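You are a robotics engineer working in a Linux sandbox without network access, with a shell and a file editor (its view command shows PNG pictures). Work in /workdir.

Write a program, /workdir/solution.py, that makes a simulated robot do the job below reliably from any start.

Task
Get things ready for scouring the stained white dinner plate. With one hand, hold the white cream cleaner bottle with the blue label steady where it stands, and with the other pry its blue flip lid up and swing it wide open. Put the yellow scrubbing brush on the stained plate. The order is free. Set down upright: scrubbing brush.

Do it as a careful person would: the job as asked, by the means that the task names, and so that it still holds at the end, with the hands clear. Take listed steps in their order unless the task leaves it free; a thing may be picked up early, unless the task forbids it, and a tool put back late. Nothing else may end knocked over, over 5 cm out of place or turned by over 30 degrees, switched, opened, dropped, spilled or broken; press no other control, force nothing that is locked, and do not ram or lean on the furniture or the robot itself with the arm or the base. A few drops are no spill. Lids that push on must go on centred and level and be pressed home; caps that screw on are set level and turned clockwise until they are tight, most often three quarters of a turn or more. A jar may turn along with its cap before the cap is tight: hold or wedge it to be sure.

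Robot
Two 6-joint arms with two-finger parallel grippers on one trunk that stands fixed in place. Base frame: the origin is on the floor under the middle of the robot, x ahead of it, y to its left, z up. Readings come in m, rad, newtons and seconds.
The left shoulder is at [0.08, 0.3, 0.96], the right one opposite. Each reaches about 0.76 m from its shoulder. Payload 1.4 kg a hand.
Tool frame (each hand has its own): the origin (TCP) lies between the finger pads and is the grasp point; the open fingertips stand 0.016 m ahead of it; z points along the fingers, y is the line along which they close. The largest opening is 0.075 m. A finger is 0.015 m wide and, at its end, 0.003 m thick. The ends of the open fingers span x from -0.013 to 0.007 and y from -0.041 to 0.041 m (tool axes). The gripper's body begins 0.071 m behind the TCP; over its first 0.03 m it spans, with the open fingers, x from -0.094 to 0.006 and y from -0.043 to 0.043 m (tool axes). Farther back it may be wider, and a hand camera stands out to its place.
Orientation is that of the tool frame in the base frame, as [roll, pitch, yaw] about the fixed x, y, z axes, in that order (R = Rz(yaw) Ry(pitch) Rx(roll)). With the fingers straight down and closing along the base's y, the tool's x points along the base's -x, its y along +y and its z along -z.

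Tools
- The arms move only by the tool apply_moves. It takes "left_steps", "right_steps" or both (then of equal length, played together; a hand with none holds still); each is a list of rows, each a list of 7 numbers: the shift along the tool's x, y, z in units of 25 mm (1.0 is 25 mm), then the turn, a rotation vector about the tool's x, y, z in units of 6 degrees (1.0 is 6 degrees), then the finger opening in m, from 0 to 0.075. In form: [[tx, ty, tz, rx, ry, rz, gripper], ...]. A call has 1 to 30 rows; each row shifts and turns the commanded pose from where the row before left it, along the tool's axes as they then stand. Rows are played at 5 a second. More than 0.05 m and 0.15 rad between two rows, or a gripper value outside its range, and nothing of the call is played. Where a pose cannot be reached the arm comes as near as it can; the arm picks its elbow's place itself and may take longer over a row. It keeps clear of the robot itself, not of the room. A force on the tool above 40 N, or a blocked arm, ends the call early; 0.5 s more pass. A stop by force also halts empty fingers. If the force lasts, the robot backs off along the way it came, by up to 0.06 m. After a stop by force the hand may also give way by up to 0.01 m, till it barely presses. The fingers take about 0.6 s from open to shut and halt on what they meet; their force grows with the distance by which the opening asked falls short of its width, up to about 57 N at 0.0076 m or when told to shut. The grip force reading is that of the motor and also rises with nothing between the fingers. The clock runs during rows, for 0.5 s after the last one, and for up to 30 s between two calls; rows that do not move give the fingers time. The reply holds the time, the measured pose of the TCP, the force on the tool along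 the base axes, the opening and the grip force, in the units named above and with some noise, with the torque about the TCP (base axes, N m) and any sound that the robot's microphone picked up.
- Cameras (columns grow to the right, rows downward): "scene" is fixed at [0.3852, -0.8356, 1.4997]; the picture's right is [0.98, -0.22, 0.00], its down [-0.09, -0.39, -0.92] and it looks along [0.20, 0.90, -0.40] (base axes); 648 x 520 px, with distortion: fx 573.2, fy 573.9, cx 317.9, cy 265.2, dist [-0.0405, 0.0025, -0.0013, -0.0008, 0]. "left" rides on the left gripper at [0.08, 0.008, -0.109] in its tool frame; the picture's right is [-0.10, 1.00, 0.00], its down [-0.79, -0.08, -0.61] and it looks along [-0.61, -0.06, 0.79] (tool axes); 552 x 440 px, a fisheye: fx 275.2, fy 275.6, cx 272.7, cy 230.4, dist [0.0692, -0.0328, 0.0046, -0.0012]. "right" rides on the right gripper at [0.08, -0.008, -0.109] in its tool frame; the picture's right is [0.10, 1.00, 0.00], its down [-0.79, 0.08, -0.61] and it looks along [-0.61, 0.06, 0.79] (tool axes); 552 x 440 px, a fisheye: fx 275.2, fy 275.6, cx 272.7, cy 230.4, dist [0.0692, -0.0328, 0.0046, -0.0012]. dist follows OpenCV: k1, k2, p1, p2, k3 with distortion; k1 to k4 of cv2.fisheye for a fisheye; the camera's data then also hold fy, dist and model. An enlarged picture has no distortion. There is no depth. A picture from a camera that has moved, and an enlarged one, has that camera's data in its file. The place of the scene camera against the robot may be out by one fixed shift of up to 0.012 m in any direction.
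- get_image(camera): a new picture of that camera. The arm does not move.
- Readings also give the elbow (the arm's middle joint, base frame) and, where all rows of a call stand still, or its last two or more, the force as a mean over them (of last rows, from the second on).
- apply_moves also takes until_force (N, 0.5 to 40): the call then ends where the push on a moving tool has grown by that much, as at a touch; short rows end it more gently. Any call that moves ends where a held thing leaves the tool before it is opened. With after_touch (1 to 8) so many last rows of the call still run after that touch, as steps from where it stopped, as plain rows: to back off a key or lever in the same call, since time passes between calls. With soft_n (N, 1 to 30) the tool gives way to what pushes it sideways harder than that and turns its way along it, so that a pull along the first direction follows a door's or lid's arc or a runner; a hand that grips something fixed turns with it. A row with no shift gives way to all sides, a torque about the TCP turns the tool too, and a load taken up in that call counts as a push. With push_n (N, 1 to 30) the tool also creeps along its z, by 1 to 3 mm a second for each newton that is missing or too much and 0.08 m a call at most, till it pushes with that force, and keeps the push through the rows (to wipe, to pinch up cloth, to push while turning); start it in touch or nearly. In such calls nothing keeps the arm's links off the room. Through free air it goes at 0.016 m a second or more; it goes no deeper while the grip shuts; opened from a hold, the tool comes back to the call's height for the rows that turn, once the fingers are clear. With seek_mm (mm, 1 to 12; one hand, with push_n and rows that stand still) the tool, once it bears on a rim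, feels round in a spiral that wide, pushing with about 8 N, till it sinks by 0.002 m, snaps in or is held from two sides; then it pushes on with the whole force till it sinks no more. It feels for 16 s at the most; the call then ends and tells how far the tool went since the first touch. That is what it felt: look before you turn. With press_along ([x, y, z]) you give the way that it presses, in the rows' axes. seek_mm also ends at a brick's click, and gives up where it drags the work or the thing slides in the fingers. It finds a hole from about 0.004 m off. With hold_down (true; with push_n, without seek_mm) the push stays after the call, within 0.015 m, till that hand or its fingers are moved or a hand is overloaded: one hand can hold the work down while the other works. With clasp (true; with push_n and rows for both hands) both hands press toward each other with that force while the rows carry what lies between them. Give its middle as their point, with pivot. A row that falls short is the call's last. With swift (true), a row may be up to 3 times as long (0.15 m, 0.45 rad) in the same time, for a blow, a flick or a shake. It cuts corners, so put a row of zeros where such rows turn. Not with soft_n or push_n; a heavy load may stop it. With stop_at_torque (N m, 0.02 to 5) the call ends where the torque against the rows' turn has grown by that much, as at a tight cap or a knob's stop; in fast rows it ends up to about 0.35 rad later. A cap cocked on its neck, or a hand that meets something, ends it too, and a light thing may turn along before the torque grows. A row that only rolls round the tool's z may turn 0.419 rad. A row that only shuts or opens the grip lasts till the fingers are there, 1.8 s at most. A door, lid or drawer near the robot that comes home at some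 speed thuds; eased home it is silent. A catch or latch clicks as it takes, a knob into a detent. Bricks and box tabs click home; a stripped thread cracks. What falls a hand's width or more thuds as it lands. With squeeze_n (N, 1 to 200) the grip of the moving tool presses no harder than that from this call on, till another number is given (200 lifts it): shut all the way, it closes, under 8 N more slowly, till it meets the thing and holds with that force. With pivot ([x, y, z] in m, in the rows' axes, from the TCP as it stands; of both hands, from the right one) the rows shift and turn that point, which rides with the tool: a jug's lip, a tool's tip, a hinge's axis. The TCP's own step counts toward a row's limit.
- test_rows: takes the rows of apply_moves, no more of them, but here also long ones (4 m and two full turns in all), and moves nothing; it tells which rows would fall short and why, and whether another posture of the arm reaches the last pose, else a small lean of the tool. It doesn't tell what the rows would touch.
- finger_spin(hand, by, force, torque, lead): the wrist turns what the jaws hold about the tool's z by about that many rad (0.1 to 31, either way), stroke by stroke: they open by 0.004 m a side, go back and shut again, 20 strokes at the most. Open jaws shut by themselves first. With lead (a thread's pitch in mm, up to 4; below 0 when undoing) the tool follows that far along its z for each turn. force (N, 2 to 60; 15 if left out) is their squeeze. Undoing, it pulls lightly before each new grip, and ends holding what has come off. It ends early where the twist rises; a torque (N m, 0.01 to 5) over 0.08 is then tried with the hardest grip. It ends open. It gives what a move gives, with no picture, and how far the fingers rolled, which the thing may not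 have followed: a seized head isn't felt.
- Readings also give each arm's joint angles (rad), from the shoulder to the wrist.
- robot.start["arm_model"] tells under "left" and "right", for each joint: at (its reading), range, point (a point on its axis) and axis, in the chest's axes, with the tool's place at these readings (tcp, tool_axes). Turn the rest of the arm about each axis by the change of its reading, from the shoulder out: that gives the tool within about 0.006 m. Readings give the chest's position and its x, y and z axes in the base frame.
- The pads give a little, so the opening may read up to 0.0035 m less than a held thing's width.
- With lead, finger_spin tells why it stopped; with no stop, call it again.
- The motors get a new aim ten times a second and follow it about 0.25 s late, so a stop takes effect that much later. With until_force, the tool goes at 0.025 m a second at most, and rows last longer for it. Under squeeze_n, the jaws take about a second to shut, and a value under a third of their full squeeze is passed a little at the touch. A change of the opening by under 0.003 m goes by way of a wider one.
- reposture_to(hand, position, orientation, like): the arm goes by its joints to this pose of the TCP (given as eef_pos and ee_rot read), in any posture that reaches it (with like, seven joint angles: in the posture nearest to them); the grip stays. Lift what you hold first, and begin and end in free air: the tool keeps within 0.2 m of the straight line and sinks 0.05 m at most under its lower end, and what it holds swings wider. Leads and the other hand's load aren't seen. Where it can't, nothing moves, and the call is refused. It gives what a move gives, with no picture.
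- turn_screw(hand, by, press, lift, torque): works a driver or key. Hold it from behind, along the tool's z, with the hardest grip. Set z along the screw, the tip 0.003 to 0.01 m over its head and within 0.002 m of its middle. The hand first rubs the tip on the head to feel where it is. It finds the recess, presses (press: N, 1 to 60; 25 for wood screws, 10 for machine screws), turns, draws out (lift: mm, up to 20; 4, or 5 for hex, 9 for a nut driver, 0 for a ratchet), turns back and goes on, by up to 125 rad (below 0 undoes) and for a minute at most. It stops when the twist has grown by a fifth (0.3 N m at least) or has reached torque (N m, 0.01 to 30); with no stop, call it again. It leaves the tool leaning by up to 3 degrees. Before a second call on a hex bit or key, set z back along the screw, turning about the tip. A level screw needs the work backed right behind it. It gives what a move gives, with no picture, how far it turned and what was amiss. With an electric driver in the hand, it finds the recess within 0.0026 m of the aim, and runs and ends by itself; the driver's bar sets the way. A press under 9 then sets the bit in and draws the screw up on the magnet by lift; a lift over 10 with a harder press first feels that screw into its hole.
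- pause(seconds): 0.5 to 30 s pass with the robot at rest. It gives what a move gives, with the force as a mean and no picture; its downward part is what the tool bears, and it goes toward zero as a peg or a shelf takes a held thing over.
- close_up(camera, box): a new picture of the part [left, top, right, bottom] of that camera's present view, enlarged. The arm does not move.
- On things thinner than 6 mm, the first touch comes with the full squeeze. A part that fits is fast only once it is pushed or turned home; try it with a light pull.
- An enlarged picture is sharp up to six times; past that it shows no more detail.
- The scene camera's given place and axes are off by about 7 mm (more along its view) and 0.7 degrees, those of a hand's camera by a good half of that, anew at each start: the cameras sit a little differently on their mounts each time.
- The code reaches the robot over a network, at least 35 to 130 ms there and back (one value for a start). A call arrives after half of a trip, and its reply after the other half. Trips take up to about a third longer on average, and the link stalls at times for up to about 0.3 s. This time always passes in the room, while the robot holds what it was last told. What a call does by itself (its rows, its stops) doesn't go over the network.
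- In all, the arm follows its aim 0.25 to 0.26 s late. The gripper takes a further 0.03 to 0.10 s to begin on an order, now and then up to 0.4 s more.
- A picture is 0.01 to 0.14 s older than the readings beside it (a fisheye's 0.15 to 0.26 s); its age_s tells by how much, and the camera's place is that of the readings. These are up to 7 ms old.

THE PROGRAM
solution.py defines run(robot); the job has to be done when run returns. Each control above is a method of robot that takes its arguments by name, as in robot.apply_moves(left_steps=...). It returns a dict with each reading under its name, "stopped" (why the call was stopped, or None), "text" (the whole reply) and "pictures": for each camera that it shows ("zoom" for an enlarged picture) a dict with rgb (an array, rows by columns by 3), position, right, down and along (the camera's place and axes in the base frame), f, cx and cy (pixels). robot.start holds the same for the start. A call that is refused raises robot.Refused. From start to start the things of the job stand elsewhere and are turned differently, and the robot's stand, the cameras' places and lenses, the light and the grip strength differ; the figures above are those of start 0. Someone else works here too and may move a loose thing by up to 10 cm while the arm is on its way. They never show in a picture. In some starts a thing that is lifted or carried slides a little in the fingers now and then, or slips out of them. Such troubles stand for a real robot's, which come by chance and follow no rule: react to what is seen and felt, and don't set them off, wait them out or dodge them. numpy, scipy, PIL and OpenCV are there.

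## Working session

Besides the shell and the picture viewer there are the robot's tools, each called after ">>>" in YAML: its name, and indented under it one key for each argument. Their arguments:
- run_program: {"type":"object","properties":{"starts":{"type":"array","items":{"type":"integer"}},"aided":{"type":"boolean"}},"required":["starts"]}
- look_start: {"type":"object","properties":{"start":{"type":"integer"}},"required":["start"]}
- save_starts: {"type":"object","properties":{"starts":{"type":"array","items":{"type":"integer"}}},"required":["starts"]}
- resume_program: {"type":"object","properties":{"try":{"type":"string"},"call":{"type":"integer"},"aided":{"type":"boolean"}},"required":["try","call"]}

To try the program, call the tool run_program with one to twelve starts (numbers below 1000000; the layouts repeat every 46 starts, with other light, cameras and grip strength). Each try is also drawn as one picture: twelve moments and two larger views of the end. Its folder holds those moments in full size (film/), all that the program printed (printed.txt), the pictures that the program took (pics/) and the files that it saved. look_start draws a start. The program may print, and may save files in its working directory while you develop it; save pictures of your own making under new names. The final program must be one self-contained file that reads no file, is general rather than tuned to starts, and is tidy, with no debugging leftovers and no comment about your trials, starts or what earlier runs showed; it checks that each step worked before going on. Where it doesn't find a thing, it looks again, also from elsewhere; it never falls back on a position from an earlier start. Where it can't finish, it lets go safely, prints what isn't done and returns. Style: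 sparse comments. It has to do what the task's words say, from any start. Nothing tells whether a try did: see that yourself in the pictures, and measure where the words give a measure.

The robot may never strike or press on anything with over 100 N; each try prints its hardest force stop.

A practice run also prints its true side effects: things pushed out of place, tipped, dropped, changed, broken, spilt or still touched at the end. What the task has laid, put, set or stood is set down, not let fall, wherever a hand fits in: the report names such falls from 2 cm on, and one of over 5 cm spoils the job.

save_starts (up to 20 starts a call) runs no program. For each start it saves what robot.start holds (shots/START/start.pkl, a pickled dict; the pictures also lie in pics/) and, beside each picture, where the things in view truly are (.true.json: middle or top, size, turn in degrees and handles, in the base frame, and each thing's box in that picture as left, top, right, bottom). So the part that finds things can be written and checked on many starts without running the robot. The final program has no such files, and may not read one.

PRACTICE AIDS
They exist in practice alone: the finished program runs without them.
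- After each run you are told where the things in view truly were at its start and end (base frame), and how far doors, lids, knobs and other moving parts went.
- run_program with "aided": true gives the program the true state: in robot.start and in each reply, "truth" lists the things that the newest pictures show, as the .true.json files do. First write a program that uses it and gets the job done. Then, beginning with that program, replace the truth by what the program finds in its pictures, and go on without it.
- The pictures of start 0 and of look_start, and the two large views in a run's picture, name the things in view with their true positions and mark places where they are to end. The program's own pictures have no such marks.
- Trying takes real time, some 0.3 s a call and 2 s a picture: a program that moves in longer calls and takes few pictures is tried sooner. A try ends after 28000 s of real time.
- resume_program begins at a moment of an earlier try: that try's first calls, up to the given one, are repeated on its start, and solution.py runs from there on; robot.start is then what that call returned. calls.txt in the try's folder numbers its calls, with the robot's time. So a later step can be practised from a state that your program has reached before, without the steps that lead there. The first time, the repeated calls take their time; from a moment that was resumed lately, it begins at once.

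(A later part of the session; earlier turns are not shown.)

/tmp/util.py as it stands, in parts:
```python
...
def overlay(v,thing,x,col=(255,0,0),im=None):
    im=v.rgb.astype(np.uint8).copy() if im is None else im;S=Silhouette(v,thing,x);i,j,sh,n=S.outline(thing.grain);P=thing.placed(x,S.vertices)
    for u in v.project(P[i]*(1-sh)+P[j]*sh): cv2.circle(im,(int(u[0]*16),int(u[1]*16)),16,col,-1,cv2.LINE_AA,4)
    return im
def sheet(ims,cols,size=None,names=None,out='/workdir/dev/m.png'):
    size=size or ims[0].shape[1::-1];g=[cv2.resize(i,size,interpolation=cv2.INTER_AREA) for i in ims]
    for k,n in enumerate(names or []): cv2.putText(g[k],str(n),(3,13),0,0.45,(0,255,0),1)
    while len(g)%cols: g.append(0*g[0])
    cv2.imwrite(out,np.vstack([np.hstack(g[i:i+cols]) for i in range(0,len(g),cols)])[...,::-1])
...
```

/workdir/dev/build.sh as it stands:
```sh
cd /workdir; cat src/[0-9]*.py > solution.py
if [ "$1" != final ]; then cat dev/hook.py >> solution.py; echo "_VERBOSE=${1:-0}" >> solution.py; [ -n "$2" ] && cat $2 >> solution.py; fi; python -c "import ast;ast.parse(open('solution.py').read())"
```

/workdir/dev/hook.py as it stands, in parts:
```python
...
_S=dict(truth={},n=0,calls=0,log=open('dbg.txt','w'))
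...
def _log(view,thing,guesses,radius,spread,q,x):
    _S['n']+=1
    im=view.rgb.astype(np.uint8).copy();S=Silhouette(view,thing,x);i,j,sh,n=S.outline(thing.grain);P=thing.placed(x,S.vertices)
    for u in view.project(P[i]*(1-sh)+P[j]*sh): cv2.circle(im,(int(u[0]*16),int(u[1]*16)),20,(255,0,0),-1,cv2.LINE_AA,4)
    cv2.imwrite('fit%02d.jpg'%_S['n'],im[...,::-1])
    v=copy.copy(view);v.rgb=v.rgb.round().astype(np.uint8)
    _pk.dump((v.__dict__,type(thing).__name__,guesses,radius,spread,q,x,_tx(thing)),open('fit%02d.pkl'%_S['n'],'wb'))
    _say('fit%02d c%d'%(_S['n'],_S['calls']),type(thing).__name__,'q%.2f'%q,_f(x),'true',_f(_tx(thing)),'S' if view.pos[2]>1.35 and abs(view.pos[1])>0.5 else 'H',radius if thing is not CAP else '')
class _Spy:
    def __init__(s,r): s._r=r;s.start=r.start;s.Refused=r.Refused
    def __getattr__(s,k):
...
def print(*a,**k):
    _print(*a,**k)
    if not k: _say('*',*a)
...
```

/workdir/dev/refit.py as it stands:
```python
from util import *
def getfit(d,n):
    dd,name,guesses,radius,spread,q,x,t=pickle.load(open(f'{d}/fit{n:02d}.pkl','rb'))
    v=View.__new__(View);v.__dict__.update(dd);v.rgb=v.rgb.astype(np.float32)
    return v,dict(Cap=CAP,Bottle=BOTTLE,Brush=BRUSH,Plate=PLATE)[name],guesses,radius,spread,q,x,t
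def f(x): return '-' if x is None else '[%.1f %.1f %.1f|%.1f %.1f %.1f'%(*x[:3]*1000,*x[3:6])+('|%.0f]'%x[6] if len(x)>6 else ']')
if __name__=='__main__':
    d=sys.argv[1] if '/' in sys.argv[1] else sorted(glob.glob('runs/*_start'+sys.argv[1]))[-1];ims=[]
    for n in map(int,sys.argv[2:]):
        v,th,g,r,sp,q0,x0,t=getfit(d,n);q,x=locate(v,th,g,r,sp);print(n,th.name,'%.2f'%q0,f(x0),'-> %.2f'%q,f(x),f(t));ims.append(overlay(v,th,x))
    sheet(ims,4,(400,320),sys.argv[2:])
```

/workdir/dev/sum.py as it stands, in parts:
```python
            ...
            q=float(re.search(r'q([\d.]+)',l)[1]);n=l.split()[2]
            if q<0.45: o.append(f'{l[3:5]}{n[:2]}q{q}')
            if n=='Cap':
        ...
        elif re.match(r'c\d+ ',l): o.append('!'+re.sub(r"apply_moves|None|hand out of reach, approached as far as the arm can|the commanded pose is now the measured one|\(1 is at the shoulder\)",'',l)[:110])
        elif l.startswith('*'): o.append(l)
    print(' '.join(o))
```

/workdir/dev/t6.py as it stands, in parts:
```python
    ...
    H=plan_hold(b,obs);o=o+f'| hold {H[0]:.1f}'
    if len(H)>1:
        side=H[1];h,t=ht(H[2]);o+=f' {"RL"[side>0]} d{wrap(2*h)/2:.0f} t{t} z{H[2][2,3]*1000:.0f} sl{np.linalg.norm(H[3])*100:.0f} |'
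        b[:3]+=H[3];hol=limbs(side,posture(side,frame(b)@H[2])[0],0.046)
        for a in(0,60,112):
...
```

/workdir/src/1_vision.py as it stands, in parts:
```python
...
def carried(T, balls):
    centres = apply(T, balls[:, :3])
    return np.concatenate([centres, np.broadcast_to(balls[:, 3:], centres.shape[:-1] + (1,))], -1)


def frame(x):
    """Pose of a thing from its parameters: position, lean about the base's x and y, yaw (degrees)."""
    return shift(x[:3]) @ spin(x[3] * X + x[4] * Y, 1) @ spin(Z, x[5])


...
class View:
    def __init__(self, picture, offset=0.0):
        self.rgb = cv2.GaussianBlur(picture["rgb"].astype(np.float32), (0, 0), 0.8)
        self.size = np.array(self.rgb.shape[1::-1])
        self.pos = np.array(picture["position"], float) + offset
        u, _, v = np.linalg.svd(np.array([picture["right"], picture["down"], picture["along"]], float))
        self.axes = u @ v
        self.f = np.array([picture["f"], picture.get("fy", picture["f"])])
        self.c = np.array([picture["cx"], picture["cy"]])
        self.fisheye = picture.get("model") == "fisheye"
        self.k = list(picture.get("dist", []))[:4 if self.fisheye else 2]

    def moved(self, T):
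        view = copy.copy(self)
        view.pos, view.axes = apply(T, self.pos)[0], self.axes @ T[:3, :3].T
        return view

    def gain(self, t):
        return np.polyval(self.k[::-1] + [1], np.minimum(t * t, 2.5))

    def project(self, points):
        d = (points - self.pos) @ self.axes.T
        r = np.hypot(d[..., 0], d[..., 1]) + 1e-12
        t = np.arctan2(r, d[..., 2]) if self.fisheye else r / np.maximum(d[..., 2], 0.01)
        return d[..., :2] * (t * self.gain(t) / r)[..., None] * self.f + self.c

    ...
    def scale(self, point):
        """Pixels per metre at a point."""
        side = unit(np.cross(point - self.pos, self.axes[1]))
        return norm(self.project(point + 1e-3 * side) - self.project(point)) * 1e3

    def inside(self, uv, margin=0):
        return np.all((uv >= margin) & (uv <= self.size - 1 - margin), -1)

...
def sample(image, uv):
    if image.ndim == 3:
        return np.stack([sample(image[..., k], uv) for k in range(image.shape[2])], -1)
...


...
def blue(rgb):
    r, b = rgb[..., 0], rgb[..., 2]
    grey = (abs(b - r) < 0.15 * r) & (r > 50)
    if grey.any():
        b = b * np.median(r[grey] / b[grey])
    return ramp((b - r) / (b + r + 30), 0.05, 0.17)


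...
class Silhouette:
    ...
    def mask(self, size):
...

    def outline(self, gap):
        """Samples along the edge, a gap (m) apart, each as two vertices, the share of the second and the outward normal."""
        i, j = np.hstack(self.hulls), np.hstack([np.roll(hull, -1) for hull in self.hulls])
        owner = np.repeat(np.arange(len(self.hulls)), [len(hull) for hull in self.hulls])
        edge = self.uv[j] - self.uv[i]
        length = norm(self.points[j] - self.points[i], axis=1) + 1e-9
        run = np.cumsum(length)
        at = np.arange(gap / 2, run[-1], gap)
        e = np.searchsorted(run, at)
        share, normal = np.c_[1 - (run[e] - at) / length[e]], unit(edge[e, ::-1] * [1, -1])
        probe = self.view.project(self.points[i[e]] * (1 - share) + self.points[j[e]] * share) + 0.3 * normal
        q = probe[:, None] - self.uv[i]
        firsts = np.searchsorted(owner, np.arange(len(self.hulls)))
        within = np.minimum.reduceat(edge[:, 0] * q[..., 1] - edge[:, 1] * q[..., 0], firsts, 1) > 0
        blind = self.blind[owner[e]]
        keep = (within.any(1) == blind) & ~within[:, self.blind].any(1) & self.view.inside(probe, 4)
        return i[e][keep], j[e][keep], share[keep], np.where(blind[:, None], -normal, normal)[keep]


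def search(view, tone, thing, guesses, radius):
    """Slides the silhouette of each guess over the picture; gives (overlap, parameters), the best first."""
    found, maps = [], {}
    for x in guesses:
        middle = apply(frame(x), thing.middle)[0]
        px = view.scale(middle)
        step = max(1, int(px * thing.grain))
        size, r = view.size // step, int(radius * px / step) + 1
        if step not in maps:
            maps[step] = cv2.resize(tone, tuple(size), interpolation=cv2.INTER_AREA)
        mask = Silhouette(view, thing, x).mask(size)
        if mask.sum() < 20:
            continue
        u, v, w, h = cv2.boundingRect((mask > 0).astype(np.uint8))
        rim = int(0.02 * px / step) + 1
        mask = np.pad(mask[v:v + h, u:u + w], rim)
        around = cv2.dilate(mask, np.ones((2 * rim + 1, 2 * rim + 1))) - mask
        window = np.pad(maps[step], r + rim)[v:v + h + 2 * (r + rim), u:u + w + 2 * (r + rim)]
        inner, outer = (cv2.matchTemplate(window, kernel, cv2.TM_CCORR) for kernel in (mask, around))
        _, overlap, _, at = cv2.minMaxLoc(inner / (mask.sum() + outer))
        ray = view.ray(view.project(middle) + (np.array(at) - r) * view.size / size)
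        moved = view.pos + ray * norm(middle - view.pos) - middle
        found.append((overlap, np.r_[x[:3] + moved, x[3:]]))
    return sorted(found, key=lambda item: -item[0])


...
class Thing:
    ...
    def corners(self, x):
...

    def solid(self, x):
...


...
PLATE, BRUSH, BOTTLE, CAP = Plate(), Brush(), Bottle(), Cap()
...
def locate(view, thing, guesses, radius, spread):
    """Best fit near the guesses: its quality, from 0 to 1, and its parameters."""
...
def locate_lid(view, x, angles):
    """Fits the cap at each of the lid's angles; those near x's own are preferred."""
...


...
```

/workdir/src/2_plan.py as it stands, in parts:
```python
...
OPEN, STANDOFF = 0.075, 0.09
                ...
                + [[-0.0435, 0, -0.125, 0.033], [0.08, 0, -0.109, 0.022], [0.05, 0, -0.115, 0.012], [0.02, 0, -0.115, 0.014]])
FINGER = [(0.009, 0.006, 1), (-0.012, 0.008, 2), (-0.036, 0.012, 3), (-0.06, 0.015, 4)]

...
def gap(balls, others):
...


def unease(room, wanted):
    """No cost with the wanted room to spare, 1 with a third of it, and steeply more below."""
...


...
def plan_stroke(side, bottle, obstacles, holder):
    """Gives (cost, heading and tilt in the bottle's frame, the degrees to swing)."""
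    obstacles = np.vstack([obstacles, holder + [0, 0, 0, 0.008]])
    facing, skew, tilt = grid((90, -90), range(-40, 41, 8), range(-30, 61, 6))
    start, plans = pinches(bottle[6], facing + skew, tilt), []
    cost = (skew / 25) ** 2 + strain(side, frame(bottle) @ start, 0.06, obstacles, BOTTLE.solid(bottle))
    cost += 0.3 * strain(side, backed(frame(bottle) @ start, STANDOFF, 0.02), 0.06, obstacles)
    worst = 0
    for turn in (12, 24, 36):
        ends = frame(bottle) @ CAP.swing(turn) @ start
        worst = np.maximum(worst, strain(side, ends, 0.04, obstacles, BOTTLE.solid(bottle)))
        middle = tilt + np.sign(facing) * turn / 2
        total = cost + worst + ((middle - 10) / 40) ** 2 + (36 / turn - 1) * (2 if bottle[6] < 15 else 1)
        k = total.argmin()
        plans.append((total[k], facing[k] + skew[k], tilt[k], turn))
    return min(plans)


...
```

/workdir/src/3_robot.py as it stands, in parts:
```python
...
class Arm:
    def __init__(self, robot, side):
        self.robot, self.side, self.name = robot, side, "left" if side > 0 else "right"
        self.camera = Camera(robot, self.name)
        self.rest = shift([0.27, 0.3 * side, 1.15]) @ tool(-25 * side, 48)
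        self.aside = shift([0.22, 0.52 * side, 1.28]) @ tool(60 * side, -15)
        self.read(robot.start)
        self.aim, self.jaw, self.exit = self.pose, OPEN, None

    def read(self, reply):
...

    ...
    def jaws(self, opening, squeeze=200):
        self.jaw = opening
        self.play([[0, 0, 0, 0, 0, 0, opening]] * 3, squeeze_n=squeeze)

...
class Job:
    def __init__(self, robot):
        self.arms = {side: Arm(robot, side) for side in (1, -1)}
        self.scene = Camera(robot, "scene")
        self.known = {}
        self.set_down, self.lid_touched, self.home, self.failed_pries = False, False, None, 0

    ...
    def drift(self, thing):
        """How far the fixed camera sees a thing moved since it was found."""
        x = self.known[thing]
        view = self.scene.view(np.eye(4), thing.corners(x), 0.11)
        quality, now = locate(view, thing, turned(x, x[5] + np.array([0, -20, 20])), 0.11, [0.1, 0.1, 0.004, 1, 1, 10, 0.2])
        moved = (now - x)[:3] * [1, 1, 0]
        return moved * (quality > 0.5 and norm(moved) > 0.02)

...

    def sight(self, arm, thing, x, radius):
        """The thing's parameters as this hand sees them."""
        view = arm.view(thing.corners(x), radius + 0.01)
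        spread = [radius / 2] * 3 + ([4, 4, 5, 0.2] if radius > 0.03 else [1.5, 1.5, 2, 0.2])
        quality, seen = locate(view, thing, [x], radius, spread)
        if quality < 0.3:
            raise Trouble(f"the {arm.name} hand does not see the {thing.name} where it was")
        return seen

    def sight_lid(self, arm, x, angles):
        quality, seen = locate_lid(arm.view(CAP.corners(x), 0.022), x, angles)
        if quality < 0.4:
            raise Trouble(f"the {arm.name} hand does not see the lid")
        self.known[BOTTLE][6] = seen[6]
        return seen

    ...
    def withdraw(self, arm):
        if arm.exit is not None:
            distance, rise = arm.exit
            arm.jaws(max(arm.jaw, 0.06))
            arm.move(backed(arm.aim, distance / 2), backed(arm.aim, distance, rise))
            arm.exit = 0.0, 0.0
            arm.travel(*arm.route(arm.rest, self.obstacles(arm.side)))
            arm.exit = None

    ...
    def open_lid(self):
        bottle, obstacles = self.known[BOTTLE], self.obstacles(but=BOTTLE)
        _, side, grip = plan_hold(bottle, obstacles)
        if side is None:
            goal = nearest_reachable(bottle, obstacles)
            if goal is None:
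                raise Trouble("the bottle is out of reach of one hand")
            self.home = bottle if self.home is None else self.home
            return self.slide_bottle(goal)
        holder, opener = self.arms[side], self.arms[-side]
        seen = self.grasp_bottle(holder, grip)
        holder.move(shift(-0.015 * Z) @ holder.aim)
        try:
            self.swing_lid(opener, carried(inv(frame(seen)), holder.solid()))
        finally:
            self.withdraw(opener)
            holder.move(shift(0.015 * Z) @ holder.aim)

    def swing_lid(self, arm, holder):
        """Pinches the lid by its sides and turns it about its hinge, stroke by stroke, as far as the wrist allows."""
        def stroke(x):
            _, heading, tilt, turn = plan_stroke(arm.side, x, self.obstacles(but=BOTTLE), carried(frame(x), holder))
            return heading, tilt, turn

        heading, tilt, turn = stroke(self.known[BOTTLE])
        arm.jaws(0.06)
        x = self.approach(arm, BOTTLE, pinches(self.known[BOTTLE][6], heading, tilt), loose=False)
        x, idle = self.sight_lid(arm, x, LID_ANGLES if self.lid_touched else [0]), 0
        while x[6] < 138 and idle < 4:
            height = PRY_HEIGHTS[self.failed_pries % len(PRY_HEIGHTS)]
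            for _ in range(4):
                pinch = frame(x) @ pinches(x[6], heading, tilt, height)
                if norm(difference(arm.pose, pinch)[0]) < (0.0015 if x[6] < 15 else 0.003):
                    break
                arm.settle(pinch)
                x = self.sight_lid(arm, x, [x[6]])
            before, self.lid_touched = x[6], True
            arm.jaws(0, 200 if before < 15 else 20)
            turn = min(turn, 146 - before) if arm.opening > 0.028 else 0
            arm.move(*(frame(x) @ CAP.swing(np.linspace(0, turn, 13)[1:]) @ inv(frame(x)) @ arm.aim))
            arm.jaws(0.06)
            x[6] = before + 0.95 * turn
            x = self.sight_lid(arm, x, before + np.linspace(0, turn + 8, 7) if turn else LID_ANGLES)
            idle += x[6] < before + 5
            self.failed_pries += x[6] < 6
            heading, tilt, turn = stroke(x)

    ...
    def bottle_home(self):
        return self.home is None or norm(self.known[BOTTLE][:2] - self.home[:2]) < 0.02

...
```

View /workdir/dev/m.png

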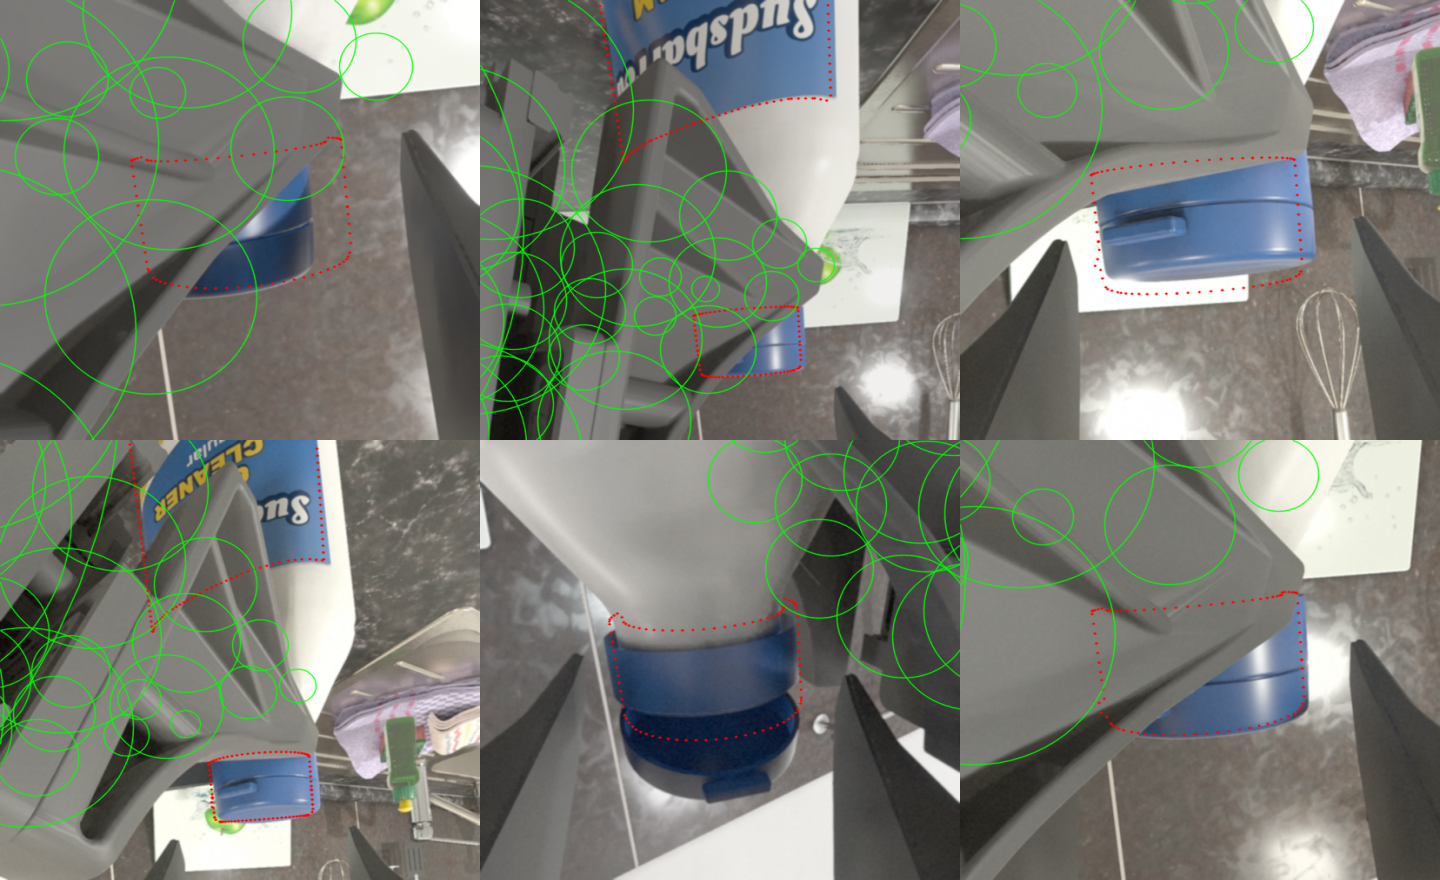

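```bash
cd /workdir && grep -h "Plate.* 0.11" runs/031*/dbg.txt | cut -c1-120; python - <<'E'
s=open('src/1_vision.py').read()
s=s.replace('''        self.k = list(picture.get("dist", []))[:4 if self.fisheye else 2]
''','''        self.k = list(picture.get("dist", []))[:4 if self.fisheye else 2]
        self.clear = np.ones(self.rgb.shape[:2], np.float32)

    def hide(self, balls, target):
        """Leaves out the pixels covered by those of the balls that are nearer than the target."""
        for centre, radius in zip(balls[:, :3], balls[:, 3]):
            if radius < (centre - self.pos) @ self.axes[2] and norm(centre - self.pos) < norm(target - self.pos):
                cv2.circle(self.clear, self.project(centre).astype(int).tolist(), int(radius * self.scale(centre)), 0, -1)
        return self
''')
s=s.replace('''    r, b = rgb[..., 0], rgb[..., 2]
    grey =''','''    r, b = np.maximum(rgb[..., 0], 0.75 * rgb[..., 1]), rgb[..., 2]
    grey =''')
s=s.replace('''        keep = (within.any(1) == blind) & ~within[:, self.blind].any(1) & self.view.inside(probe, 4)
''','''        keep = (within.any(1) == blind) & ~within[:, self.blind].any(1)
        keep &= self.view.inside(probe, 4) & (sample(self.view.clear, probe) > 0.5)
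''')
s=s.replace('''            maps[step] = cv2.resize(tone, tuple(size), interpolation=cv2.INTER_AREA)
''','''            maps[step] = [cv2.resize(m, tuple(size), interpolation=cv2.INTER_AREA) for m in (tone * view.clear, 1 - view.clear)]
''')
s=s.replace('''        window = np.pad(maps[step], r + rim)[v:v + h + 2 * (r + rim), u:u + w + 2 * (r + rim)]
        inner, outer = (cv2.matchTemplate(window, kernel, cv2.TM_CCORR) for kernel in (mask, around))
        _, overlap, _, at = cv2.minMaxLoc(inner / (mask.sum() + outer))
''','''        shown, hidden = (np.pad(m, r + rim)[v:v + h + 2 * (r + rim), u:u + w + 2 * (r + rim)] for m in maps[step])
        inner, outer, lost = (cv2.matchTemplate(*pair, cv2.TM_CCORR) for pair in ((shown, mask), (shown, around), (hidden, mask)))
        _, overlap, _, at = cv2.minMaxLoc(inner / (mask.sum() + outer - 0.8 * lost))
''')
open('src/1_vision.py','w').write(s)

s=open('src/2_plan.py').read()
s=s.replace('''    worst = 0
    for turn''','''    sightline = carried(frame(bottle) @ start, SIGHTLINE)
    cost += unease(np.maximum(gap(sightline, holder) + 0.03, 0.004), 0.04) * (4 if bottle[6] < 15 else 1)
    worst = 0
    for turn''')
s=s.replace('''FINGER = [''','''SIGHTLINE = np.linspace([0.07, 0, -0.095, 0], [0.015, 0, -0.02, 0], 8)
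FINGER = [''')
open('src/2_plan.py','w').write(s)

s=open('src/3_robot.py').read()
s=s.replace('''        view = self.scene.view(np.eye(4), thing.corners(x), 0.11)
''','''        arms = np.vstack([arm.solid() for arm in self.arms.values()])
        view = self.scene.view(np.eye(4), thing.corners(x), 0.11).hide(arms, x[:3])
''')
s=s.replace('''        view = arm.view(thing.corners(x), radius + 0.01)
        spread = [radius / 2] * 3 + ([4, 4, 5, 0.2] if radius > 0.03 else [1.5, 1.5, 2, 0.2])
        quality, seen = locate(view, thing, [x], radius, spread)
''','''        view = self.hand_view(arm, x, thing.corners(x), radius + 0.01)
        spread = [radius / 2] * 3 + ([4, 4, 5, 0.2] if radius > 0.03 else [1.5, 1.5, 2, 0.2])
        guesses = [np.r_[x[:3] + radius / 2 * d, x[3:]] for d in (0 * X, X, -X, Y, -Y)]
        quality, seen = locate(view, thing, guesses, radius, spread)
''')
s=s.replace('''    def sight(self, arm''','''    def hand_view(self, arm, x, points, margin):
        view = arm.view(points, margin)
        return view if self.holder is None else view.hide(carried(frame(x), self.holder) + [0, 0, 0, 0.004], x[:3])

    def sight(self, arm''')
s=s.replace("locate_lid(arm.view(CAP.corners(x), 0.022), x, angles)","locate_lid(self.hand_view(arm, x, CAP.corners(x), 0.022), x, angles)")
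s=s.replace("        self.known = {}\n","        self.known, self.holder = {}, None\n")
s=s.replace('''        try:
            self.swing_lid(opener, carried(inv(frame(seen)), holder.solid()))
        finally:
''','''        self.holder = carried(inv(frame(seen)), holder.solid())
        try:
            self.swing_lid(opener)
        finally:
            self.holder = None
''').replace("def swing_lid(self, arm, holder):","def swing_lid(self, arm):").replace("carried(frame(x), holder))","carried(frame(x), self.holder))")
s=s.replace("            arm.jaws(max(arm.jaw, 0.06))\n","            arm.jaws(arm.wide)\n")
s=s.replace("self.aim, self.jaw, self.exit = self.pose, OPEN, None","self.aim, self.jaw, self.wide, self.exit = self.pose, OPEN, OPEN, None")
s=s.replace("        self.jaw = opening\n","        self.jaw, self.wide = opening, opening or self.wide\n")
s=s.replace("norm(self.known[BOTTLE][:2] - self.home[:2]) < 0.02","norm(self.known[BOTTLE][:2] - self.home[:2]) < 0.028")
open('src/3_robot.py','w').write(s)
s=open('dev/refit.py').read()
s=s.replace("v.rgb=v.rgb.astype(np.float32)\n","v.rgb=v.rgb.astype(np.float32);v.clear=np.float32(dd.get('clear',np.ones(v.rgb.shape[:2])))\n")
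open('dev/refit.py','w').write(s)
s=open('dev/hook.py').read()
s=s.replace("v.rgb=v.rgb.round().astype(np.uint8)","v.rgb=v.rgb.round().astype(np.uint8);v.clear=v.clear.astype(np.uint8)")
s=s.replace("im=view.rgb.astype(np.uint8).copy();","im=view.rgb.astype(np.uint8).copy();im[...,1]=np.where(view.clear<.5,np.minimum(im[...,1],215)+40,im[...,1]);")
s=s.replace("view.pos[2]>1.35 and abs(view.pos[1])>0.5","norm(view.pos-_S['scene'])<0.05")
s=s.replace("s._r=r;s.start=r.start;","s._r=r;s.start=r.start;_S['scene']=np.array(r.start['pictures']['scene']['position']);")
open('dev/hook.py','w').write(s)
s=open('dev/sum.py').read()
s=s.replace("if q<0.45","if q<0.45 and not l.endswith('S 0.11') and not l.endswith('S 0.04')").replace("elif l.startswith('*'): o.append(l)","elif l.startswith('*') and 'was stopped' not in l: o.append(l[:60])").replace("[:110])","[:110].replace('stopped in','').replace('the held thing left the tool','SLIP'))")
open('dev/sum.py','w').write(s)
s=open('dev/t6.py').read()
s=s.replace("sl{np.linalg.norm(H[3])*100:.0f} |","|").replace("b[:3]+=H[3];","").replace("if len(H)>1:","if H[1]:")
open('dev/t6.py','w').write(s)
E
python dev/t6.py h 6 7 8 10 12 14 17 25 27 29 33 34 35 38 40 42 43 | sed 's/ br 0.0| hold//'; python dev/refit.py 25 16 22 | cut -c1-150
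```

```text
fit09 c49 Plate q0.75 [823 -174 900|-0.9 -0.2 21.3] true [820 -159 900|0.0 0.0 -90.0] S 0.11
fit09 c41 Plate q0.84 [758 -82 901|-0.6 -0.6 19.4] true [752 -87 900|0.0 0.0 87.0] S 0.11
fit18 c75 Plate q0.78 [741 22 900|-0.7 -0.0 20.9] true [752 24 900|0.0 0.0 169.0] H 0.11
fit22 c79 Plate q0.80 [727 -153 900|-0.8 -0.2 -18.3] true [718 -170 900|0.0 0.0 -179.0] H 0.11
 6 5.7 L d0 t12 z-107 | 3.6 g14 B0 t0 +24; 1.5 g27 B0 t0 +24; 1.1 g27 B0 t0 +24; 1.2s
 7 17.7 R d-72 t-26 z-34 | 8.6 g14 F-32 t18 +12; 4.4 g22 F-40 t6 +24; 4.4 g23 F-40 t6 +24; 1.2s
 8 5.8 L d0 t12 z-107 | 2.2 g18 F16 t-24 +36; 2.2 g19 F8 t-18 +24; 3.5 g23 F16 t-12 +12; 1.4s
10 4.7 R d0 t4 z-89 | 2.4 g14 B-16 t18 +36; 1.5 g26 B-16 t12 +24; 1.5 g25 B-16 t12 +24; 0.8s
12 7.1 R d-14 t4 z-89 | 1.0 g18 B8 t30 +36; 0.5 g23 B0 t30 +36; 0.9 g17 B0 t30 +36; 1.4s
14 3.8 R d0 t12 z-107 | 1.8 g15 F0 t-12 +36; 1.1 g25 F0 t-6 +24; 1.7 g25 F0 t0 +24; 0.7s
17 2.6 L d0 t12 z-107 | 1.1 g24 F16 t-12 +36; 0.6 g28 F8 t-12 +36; 1.1 g32 F16 t-6 +24; 0.8s
25 12.2 R d-24 t-26 z-34 | 3.8 g11 B0 t30 +24; 1.7 g18 B0 t30 +24; 2.6 g10 B-8 t30 +24; 0.9s
27 30.0 0.2s
29 4.3 L d0 t12 z-107 | 2.0 g15 F8 t-18 +36; 1.1 g28 F8 t-12 +24; 2.1 g17 F8 t-12 +24; 1.0s
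33 15.6 R d-84 t-26 z-34 | 5.6 g15 F-40 t18 +36; 4.7 g23 F-40 t30 +24; 4.5 g26 F-40 t30 +24; 0.7s
34 5.3 L d0 t12 z-107 | 2.4 g18 F8 t-12 +24; 1.7 g21 F0 t-12 +24; 2.9 g27 F8 t-6 +12; 1.0s
35 10.2 L d-7 t12 z-107 | 4.3 g14 F-8 t-12 +24; 3.2 g13 F-8 t-18 +24; 4.6 g17 F-8 t-6 +12; 0.9s
38 11.7 R d48 t-26 z-34 | 3.6 g17 B-32 t12 +36; 2.4 g33 B-32 t12 +36; 2.7 g31 B-32 t6 +24; 0.4s
40 11.8 R d-60 t-26 z-34 | 3.7 g14 F-24 t18 +36; 2.3 g29 F-32 t12 +36; 2.5 g28 F-32 t12 +36; 0.8s
42 4.5 L d0 t12 z-107 | 2.1 g15 F8 t-18 +36; 1.2 g28 F8 t-12 +24; 2.3 g17 F8 t-12 +24; 0.9s
43 4.6 R d0 t4 z-89 | 2.4 g14 B-16 t18 +36; 1.3 g31 B-24 t24 +36; 1.5 g25 B-16 t12 +24; 0.7s
16 bottle 0.09 [629.1 168.6 1100.2|2.1 1.6 82.8|-0] -> 0.16 [639.4 201.9 1106.6|1.0 1.4 82.3|-0] [621.0 212.0 1105.5|0.0 0.0 84.0|-0]
22 bottle 0.18 [634.5 196.3 1102.5|0.6 1.9 85.5|-0] -> 0.17 [634.1 195.3 1102.3|0.7 2.0 85.7|-0] [621.0 212.0 1105.5|0.0 0.0 84.0|-0]
```

```bash
cd /workdir && sed -i 's/gap(sightline, holder) + 0.03, 0.004), 0.04)/gap(sightline, holder) + 0.02, 0.004), 0.04)/' src/2_plan.py && cat > dev/t18.py <<'E'
from refit import *
ims=[]
for a in sys.argv[1:]:
    s,n=a.split(':');d=sorted(glob.glob('runs/*_start'+s))[-1]
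    v,th,g,r,sp,q0,x0,t=getfit(d,int(n))
    if len(g)==1: g=[np.r_[g[0][:3]+r/2*e,g[0][3:]] for e in(0*X,X,-X,Y,-Y)]
    q,x=locate(v,th,g,r,sp);print(a,round(q,2),f(g[0]),f(x),f(t),[round(o,2) for o,_ in search(v,th.colour(v.rgb),th,g,r)][:5])
    ims+=[overlay(v,th,x,im=np.clip(255*(v.rgb/255)**0.7,0,255).astype(np.uint8).copy()),np.repeat((th.colour(v.rgb)*255).astype(np.uint8)[...,None],3,2)]
sheet(ims,4,(400,400))
E
python dev/t18.py 25:16 25:22 25:28 25:31
```

```text
25:16 0.77 [625.7 206.1 1105.0|0.0 0.0 84.9|-0] [609.1 212.1 1125.0|1.1 1.1 86.3|0] [621.0 212.0 1105.5|0.0 0.0 84.0|-0] [0.36, 0.23, 0.23, 0.2, 0.19]
25:22 0.76 [625.5 205.6 1105.0|0.0 0.0 84.9|-0] [609.0 211.9 1125.3|1.1 1.1 86.5|0] [621.0 212.0 1105.5|0.0 0.0 84.0|-0] [0.37, 0.24, 0.22, 0.2, 0.2]
25:28 0.7 [625.8 206.1 1105.0|0.0 0.0 85.0|-0] [610.0 211.0 1126.2|1.9 1.4 86.1|-0] [621.0 212.0 1105.5|0.0 0.0 84.0|-0] [0.31, 0.24, 0.16, 0.14, 0.13]
25:31 0.51 [611.7 207.7 1125.4|3.0 1.1 85.8|0] [612.2 206.8 1126.0|3.3 0.9 85.2|0] [621.0 212.0 1105.5|0.0 0.0 84.0|-0] [0.75, 0.68, 0.55, 0.51, 0.33]
```

View /workdir/dev/m.png

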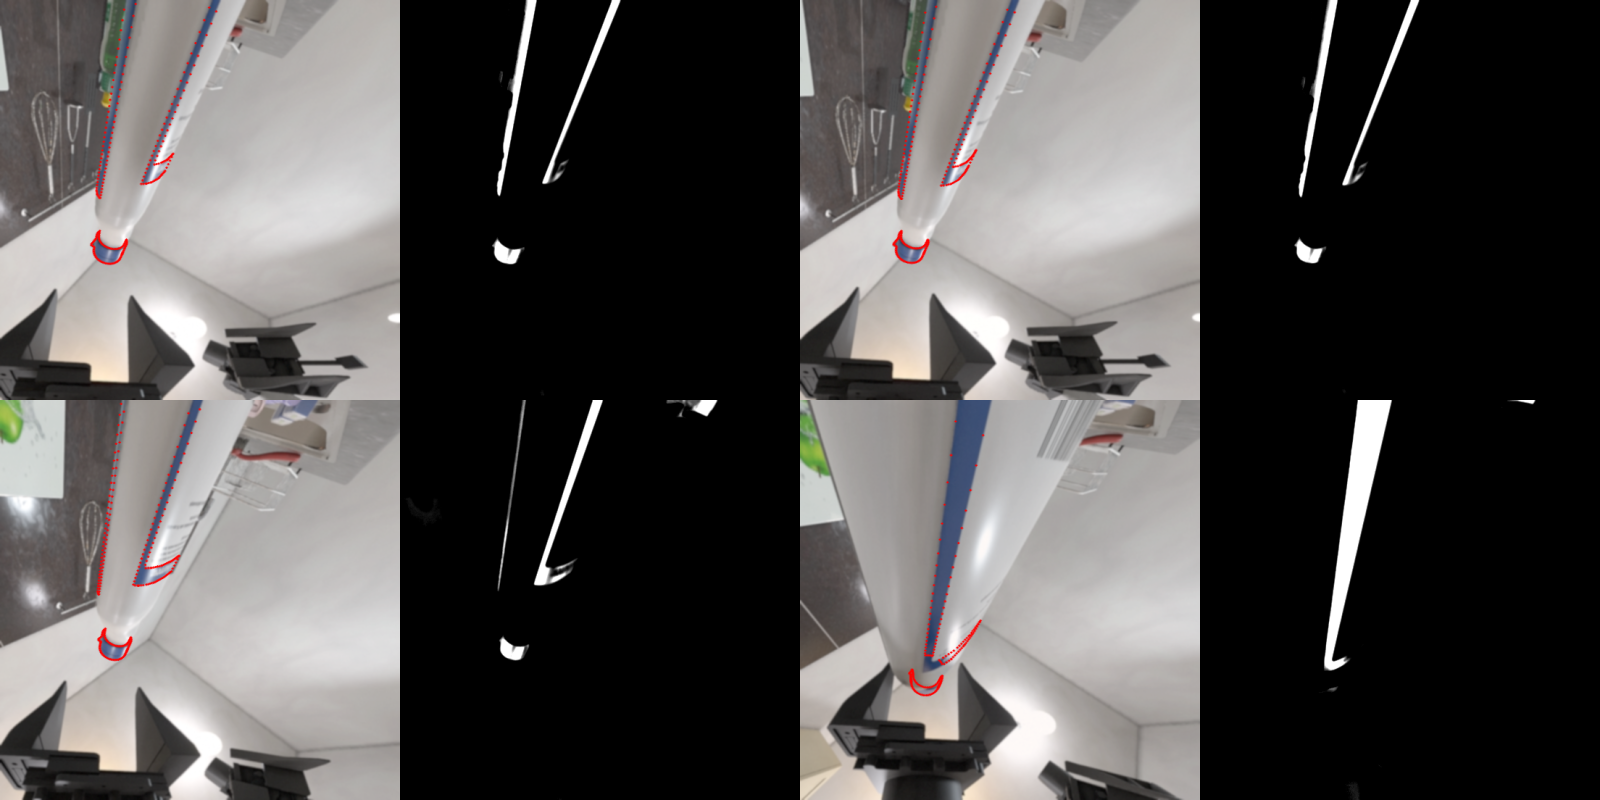

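```bash
cd /workdir && python - <<'E'
s=open('src/3_robot.py').read()
s=s.replace("guesses = [np.r_[x[:3] + radius / 2 * d, x[3:]] for d in (0 * X, X, -X, Y, -Y)]","guesses = [x] + [np.r_[x[:3] + d, x[3:]] for d in product((-radius / 4, radius / 4), repeat=3)]")
open('src/3_robot.py','w').write(s)
E
python dev/t18.py 25:16 >/dev/null; bash dev/build.sh 0
```

```text
(no output)
```

>>> run_program:
  starts: [40,33,7,27,8,29]
  aided: true

```text
start 40: the program ran to its end; ended at 320 s after 216 calls; force stops 0; side effects: none; picture: runs/032_start40/film.png
truly, at the start (base frame, m): cream cleaner middle [0.533, 0.294, 1.003], turned -53.0 degrees; cream cleaner flip lid middle [0.533, 0.294, 1.11], turned to -0.0 degrees (shut 0.0, open 150.0); scrubbing brush middle [0.532, 0.098, 0.942], turned -137.0 degrees; dinner plate middle [0.718, -0.17, 0.912], turned -179.0 degrees; dishwasher power button middle [0.395, 0.18, 0.771], slid to -0.0 (shut 0.0, open 0.002); dishwasher start button middle [0.395, -0.16, 0.771], slid to -0.0 (shut 0.0, open 0.002); dishwasher program dial middle [0.386, 0.12, 0.777], turned to 0.0 degrees (shut 0.0, open 240.0); middle cupboard drawer middle [0.606, -0.486, 0.771], slid to 0.0 (shut 0.0, open 0.473)
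truly, at the end (base frame, m): cream cleaner middle [0.524, 0.283, 1.003], turned -52.0 degrees; cream cleaner flip lid middle [0.553, 0.305, 1.119], turned to 134.3 degrees (shut 0.0, open 150.0); scrubbing brush middle [0.716, -0.173, 0.948], turned -168.0 degrees; dinner plate middle [0.718, -0.17, 0.912], turned -179.0 degrees; dishwasher start button middle [0.395, -0.16, 0.771], slid to -0.0 (shut 0.0, open 0.002); dishwasher program dial middle [0.386, 0.12, 0.777], turned to 0.0 degrees (shut 0.0, open 240.0)
truly, parts that move: cream cleaner flip lid turns from 0 (shut) to 150 (open) degrees: -0 at the start, -0 to 134.3 on the way, 134.3 at the end; dishwasher power button slides from 0 (shut) to 2 (open) mm: -0 at the start, -0 to -0 on the way, -0 at the end; dishwasher start button slides from 0 (shut) to 2 (open) mm: -0 at the start, -0 to -0 on the way, -0 at the end; dishwasher program dial turns from 0 (shut) to 240 (open) degrees: 0 at the start, 0 to 0 on the way, 0 at the end; middle cupboard drawer slides from 0 (shut) to 473 (open) mm: 0 at the start, 0 to 0 on the way, 0 at the end; pull nozzle slides from 0 (shut) to 4 (open) mm: -0 at the start, -0 to -0 on the way, -0 at the end; plug ring turns from 0 (shut) to 100 (open) degrees: -0 at the start, -0 to -0 on the way, -0 at the end

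start 33: the program ran to its end; ended at 662 s after 435 calls; force stops 0; side effects: none; picture: runs/032_start33/film.png
truly, at the start (base frame, m): cream cleaner middle [0.526, 0.284, 1.003], turned -25.0 degrees; cream cleaner flip lid middle [0.526, 0.284, 1.11], turned to -0.0 degrees (shut 0.0, open 150.0); scrubbing brush middle [0.506, -0.146, 0.942], turned 130.0 degrees; dinner plate middle [0.752, -0.087, 0.912], turned 87.0 degrees; dishwasher power button middle [0.395, 0.28, 0.771], slid to -0.0 (shut 0.0, open 0.002); dishwasher program dial middle [0.386, 0.22, 0.777], turned to 0.0 degrees (shut 0.0, open 240.0); dishwasher start button middle [0.395, -0.06, 0.771], slid to -0.0 (shut 0.0, open 0.002); middle cupboard drawer middle [0.606, -0.386, 0.771], slid to 0.0 (shut 0.0, open 0.473); teaspoon middle [0.65, -0.55, 0.907], turned -90.0 degrees
truly, at the end (base frame, m): cream cleaner middle [0.514, 0.277, 1.003], turned -32.0 degrees; cream cleaner flip lid middle [0.534, 0.31, 1.116], turned to 141.2 degrees (shut 0.0, open 150.0); scrubbing brush middle [0.729, -0.117, 0.956], turned -175.0 degrees; dinner plate middle [0.752, -0.087, 0.912], turned 87.0 degrees; dishwasher program dial middle [0.386, 0.22, 0.777], turned to 0.0 degrees (shut 0.0, open 240.0)
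truly, parts that move: cream cleaner flip lid turns from 0 (shut) to 150 (open) degrees: -0 at the start, -0 to 141.2 on the way, 141.2 at the end; dishwasher power button slides from 0 (shut) to 2 (open) mm: -0 at the start, -0 to -0 on the way, -0 at the end; dishwasher program dial turns from 0 (shut) to 240 (open) degrees: 0 at the start, 0 to 0 on the way, 0 at the end; dishwasher start button slides from 0 (shut) to 2 (open) mm: -0 at the start, -0 to -0 on the way, -0 at the end; middle cupboard drawer slides from 0 (shut) to 473 (open) mm: 0 at the start, 0 to 0 on the way, 0 at the end; pull nozzle slides from 0 (shut) to 4 (open) mm: -0 at the start, -0 to -0 on the way, -0 at the end
the left hand does not see the lid
the left hand does not see the lid
the left hand does not see the lid
the left hand does not see the lid

start 7: the program ran to its end; ended at 604 s after 393 calls; force stops 0; side effects: none; picture: runs/032_start7/film.png
truly, at the start (base frame, m): cream cleaner middle [0.62, 0.137, 1.003], turned -43.0 degrees; cream cleaner flip lid middle [0.62, 0.137, 1.11], turned to -0.0 degrees (shut 0.0, open 150.0); scrubbing brush middle [0.565, -0.057, 0.942], turned -62.0 degrees; dinner plate middle [0.805, -0.113, 0.912], turned -2.0 degrees; dishwasher power button middle [0.445, 0.23, 0.771], slid to -0.0 (shut 0.0, open 0.002); dishwasher program dial middle [0.436, 0.17, 0.777], turned to 0.0 degrees (shut 0.0, open 240.0); dishwasher start button middle [0.445, -0.11, 0.771], slid to -0.0 (shut 0.0, open 0.002); middle cupboard drawer middle [0.656, -0.436, 0.771], slid to 0.0 (shut 0.0, open 0.473)
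truly, at the end (base frame, m): cream cleaner middle [0.607, 0.145, 1.003], turned -43.0 degrees; cream cleaner flip lid middle [0.633, 0.173, 1.116], turned to 141.8 degrees (shut 0.0, open 150.0); scrubbing brush middle [0.78, -0.118, 0.956], turned 11.0 degrees; dinner plate middle [0.805, -0.113, 0.912], turned -2.0 degrees; dishwasher program dial middle [0.436, 0.17, 0.777], turned to 0.0 degrees (shut 0.0, open 240.0)
truly, parts that move: cream cleaner flip lid turns from 0 (shut) to 150 (open) degrees: -0 at the start, -0 to 141.8 on the way, 141.8 at the end; dishwasher power button slides from 0 (shut) to 2 (open) mm: -0 at the start, -0 to -0 on the way, -0 at the end; dishwasher program dial turns from 0 (shut) to 240 (open) degrees: 0 at the start, 0 to 0 on the way, 0 at the end; dishwasher start button slides from 0 (shut) to 2 (open) mm: -0 at the start, -0 to -0 on the way, -0 at the end; middle cupboard drawer slides from 0 (shut) to 473 (open) mm: 0 at the start, 0 to 0 on the way, 0 at the end
the brush has been moved
the left hand does not see the lid

start 27: the program ran to its end; ended at 582 s after 422 calls; force stops 0; side effects: used plate was pushed out of place; picture: runs/032_start27/film.png
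truly, at the start (base frame, m): cream cleaner middle [0.632, 0.268, 1.003], turned -62.0 degrees; cream cleaner flip lid middle [0.632, 0.268, 1.11], turned to -0.0 degrees (shut 0.0, open 150.0); scrubbing brush middle [0.573, -0.041, 0.942], turned -93.0 degrees; dinner plate middle [0.803, -0.082, 0.912], turned 86.0 degrees; dishwasher power button middle [0.445, 0.23, 0.771], slid to -0.0 (shut 0.0, open 0.002); dishwasher program dial middle [0.436, 0.17, 0.777], turned to 0.0 degrees (shut 0.0, open 240.0); dishwasher start button middle [0.445, -0.11, 0.771], slid to -0.0 (shut 0.0, open 0.002); middle cupboard drawer middle [0.656, -0.436, 0.771], slid to 0.0 (shut 0.0, open 0.473)
truly, at the end (base frame, m): cream cleaner middle [0.629, 0.262, 1.003], turned -61.0 degrees; cream cleaner flip lid middle [0.659, 0.279, 1.121], turned to 127.1 degrees (shut 0.0, open 150.0); scrubbing brush middle [0.797, -0.173, 0.962], turned -163.0 degrees; dinner plate middle [0.886, -0.158, 0.912], turned 82.0 degrees; dishwasher program dial middle [0.436, 0.17, 0.777], turned to 0.0 degrees (shut 0.0, open 240.0)
truly, parts that move: cream cleaner flip lid turns from 0 (shut) to 150 (open) degrees: -0 at the start, -0 to 127.1 on the way, 127.1 at the end; dishwasher power button slides from 0 (shut) to 2 (open) mm: -0 at the start, -0 to -0 on the way, -0 at the end; dishwasher program dial turns from 0 (shut) to 240 (open) degrees: 0 at the start, 0 to 0 on the way, 0 at the end; dishwasher start button slides from 0 (shut) to 2 (open) mm: -0 at the start, -0 to -0 on the way, -0 at the end; middle cupboard drawer slides from 0 (shut) to 473 (open) mm: 0 at the start, 0 to 0 on the way, 0 at the end; pull nozzle slides from 0 (shut) to 4 (open) mm: -0 at the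 start, -0 to -0 on the way, -0 at the end
the brush or the plate is out of reach
the brush or the plate is out of reach
the brush or the plate is out of reach
the brush or the plate is out of reach
the brush or the plate is out of reach
the brush or the plate is out of reach
the left hand does not see the lid
the left hand does not see the lid
the left hand does not see the lid
Not done: the brush does not stand on the plate.

start 8: the program ran to its end; ended at 617 s after 395 calls; force stops 0; side effects: none; picture: runs/032_start8/film.png
truly, at the start (base frame, m): cream cleaner middle [0.564, 0.148, 1.003], turned -55.0 degrees; cream cleaner flip lid middle [0.564, 0.148, 1.11], turned to -0.0 degrees (shut 0.0, open 150.0); scrubbing brush middle [0.387, -0.137, 0.942], turned -96.0 degrees; dinner plate middle [0.669, -0.16, 0.912], turned 86.0 degrees; dishwasher power button middle [0.345, 0.28, 0.771], slid to -0.0 (shut 0.0, open 0.002); dishwasher program dial middle [0.336, 0.22, 0.777], turned to 0.0 degrees (shut 0.0, open 240.0); teaspoon middle [0.6, -0.55, 0.907], turned -90.0 degrees; middle cupboard drawer middle [0.556, -0.386, 0.771], slid to 0.0 (shut 0.0, open 0.473); dishwasher start button middle [0.345, -0.06, 0.771], slid to -0.0 (shut 0.0, open 0.002)
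truly, at the end (base frame, m): cream cleaner middle [0.562, 0.14, 1.003], turned -58.0 degrees; cream cleaner flip lid middle [0.595, 0.161, 1.115], turned to 146.1 degrees (shut 0.0, open 150.0); scrubbing brush middle [0.669, -0.164, 0.948], turned -167.0 degrees; dinner plate middle [0.669, -0.16, 0.912], turned 86.0 degrees; dishwasher program dial middle [0.336, 0.22, 0.777], turned to 0.0 degrees (shut 0.0, open 240.0)
truly, parts that move: cream cleaner flip lid turns from 0 (shut) to 150 (open) degrees: -0 at the start, -0 to 146.1 on the way, 146.1 at the end; dishwasher power button slides from 0 (shut) to 2 (open) mm: -0 at the start, -0 to -0 on the way, -0 at the end; dishwasher program dial turns from 0 (shut) to 240 (open) degrees: 0 at the start, 0 to 0 on the way, 0 at the end; middle cupboard drawer slides from 0 (shut) to 473 (open) mm: 0 at the start, 0 to 0 on the way, 0 at the end; dishwasher start button slides from 0 (shut) to 2 (open) mm: -0 at the start, -0 to -0 on the way, -0 at the end

start 29: the program ran to its end; ended at 572 s after 385 calls; force stops 0; side effects: none; picture: runs/032_start29/film.png
truly, at the start (base frame, m): cream cleaner middle [0.519, 0.079, 1.003], turned -21.0 degrees; cream cleaner flip lid middle [0.519, 0.079, 1.11], turned to -0.0 degrees (shut 0.0, open 150.0); scrubbing brush middle [0.384, -0.188, 0.942], turned 170.0 degrees; dinner plate middle [0.659, -0.288, 0.912], turned -98.0 degrees; dishwasher power button middle [0.345, 0.18, 0.771], slid to -0.0 (shut 0.0, open 0.002); dishwasher program dial middle [0.336, 0.12, 0.777], turned to 0.0 degrees (shut 0.0, open 240.0); middle cupboard drawer middle [0.556, -0.486, 0.771], slid to 0.0 (shut 0.0, open 0.473); dishwasher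 start button middle [0.345, -0.16, 0.771], slid to -0.0 (shut 0.0, open 0.002); teaspoon middle [0.6, -0.65, 0.907], turned -90.0 degrees
truly, at the end (base frame, m): cream cleaner middle [0.521, 0.068, 1.003], turned -21.0 degrees; cream cleaner flip lid middle [0.534, 0.101, 1.12], turned to 128.5 degrees (shut 0.0, open 150.0); scrubbing brush middle [0.66, -0.282, 0.948], turned -180.0 degrees; dinner plate middle [0.661, -0.288, 0.912], turned -98.0 degrees; dishwasher power button middle [0.345, 0.18, 0.771], slid to -0.0 (shut 0.0, open 0.002); dishwasher program dial middle [0.336, 0.12, 0.777], turned to 0.0 degrees (shut 0.0, open 240.0); dishwasher start button middle [0.345, -0.16, 0.771], slid to -0.0 (shut 0.0, open 0.002)
truly, parts that move: cream cleaner flip lid turns from 0 (shut) to 150 (open) degrees: -0 at the start, -0 to 130.6 on the way, 128.5 at the end; dishwasher power button slides from 0 (shut) to 2 (open) mm: -0 at the start, -0 to -0 on the way, -0 at the end; dishwasher program dial turns from 0 (shut) to 240 (open) degrees: 0 at the start, 0 to 0 on the way, 0 at the end; middle cupboard drawer slides from 0 (shut) to 473 (open) mm: 0 at the start, 0 to 0 on the way, 0 at the end; dishwasher start button slides from 0 (shut) to 2 (open) mm: -0 at the start, -0 to -0 on the way, -0 at the end
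```

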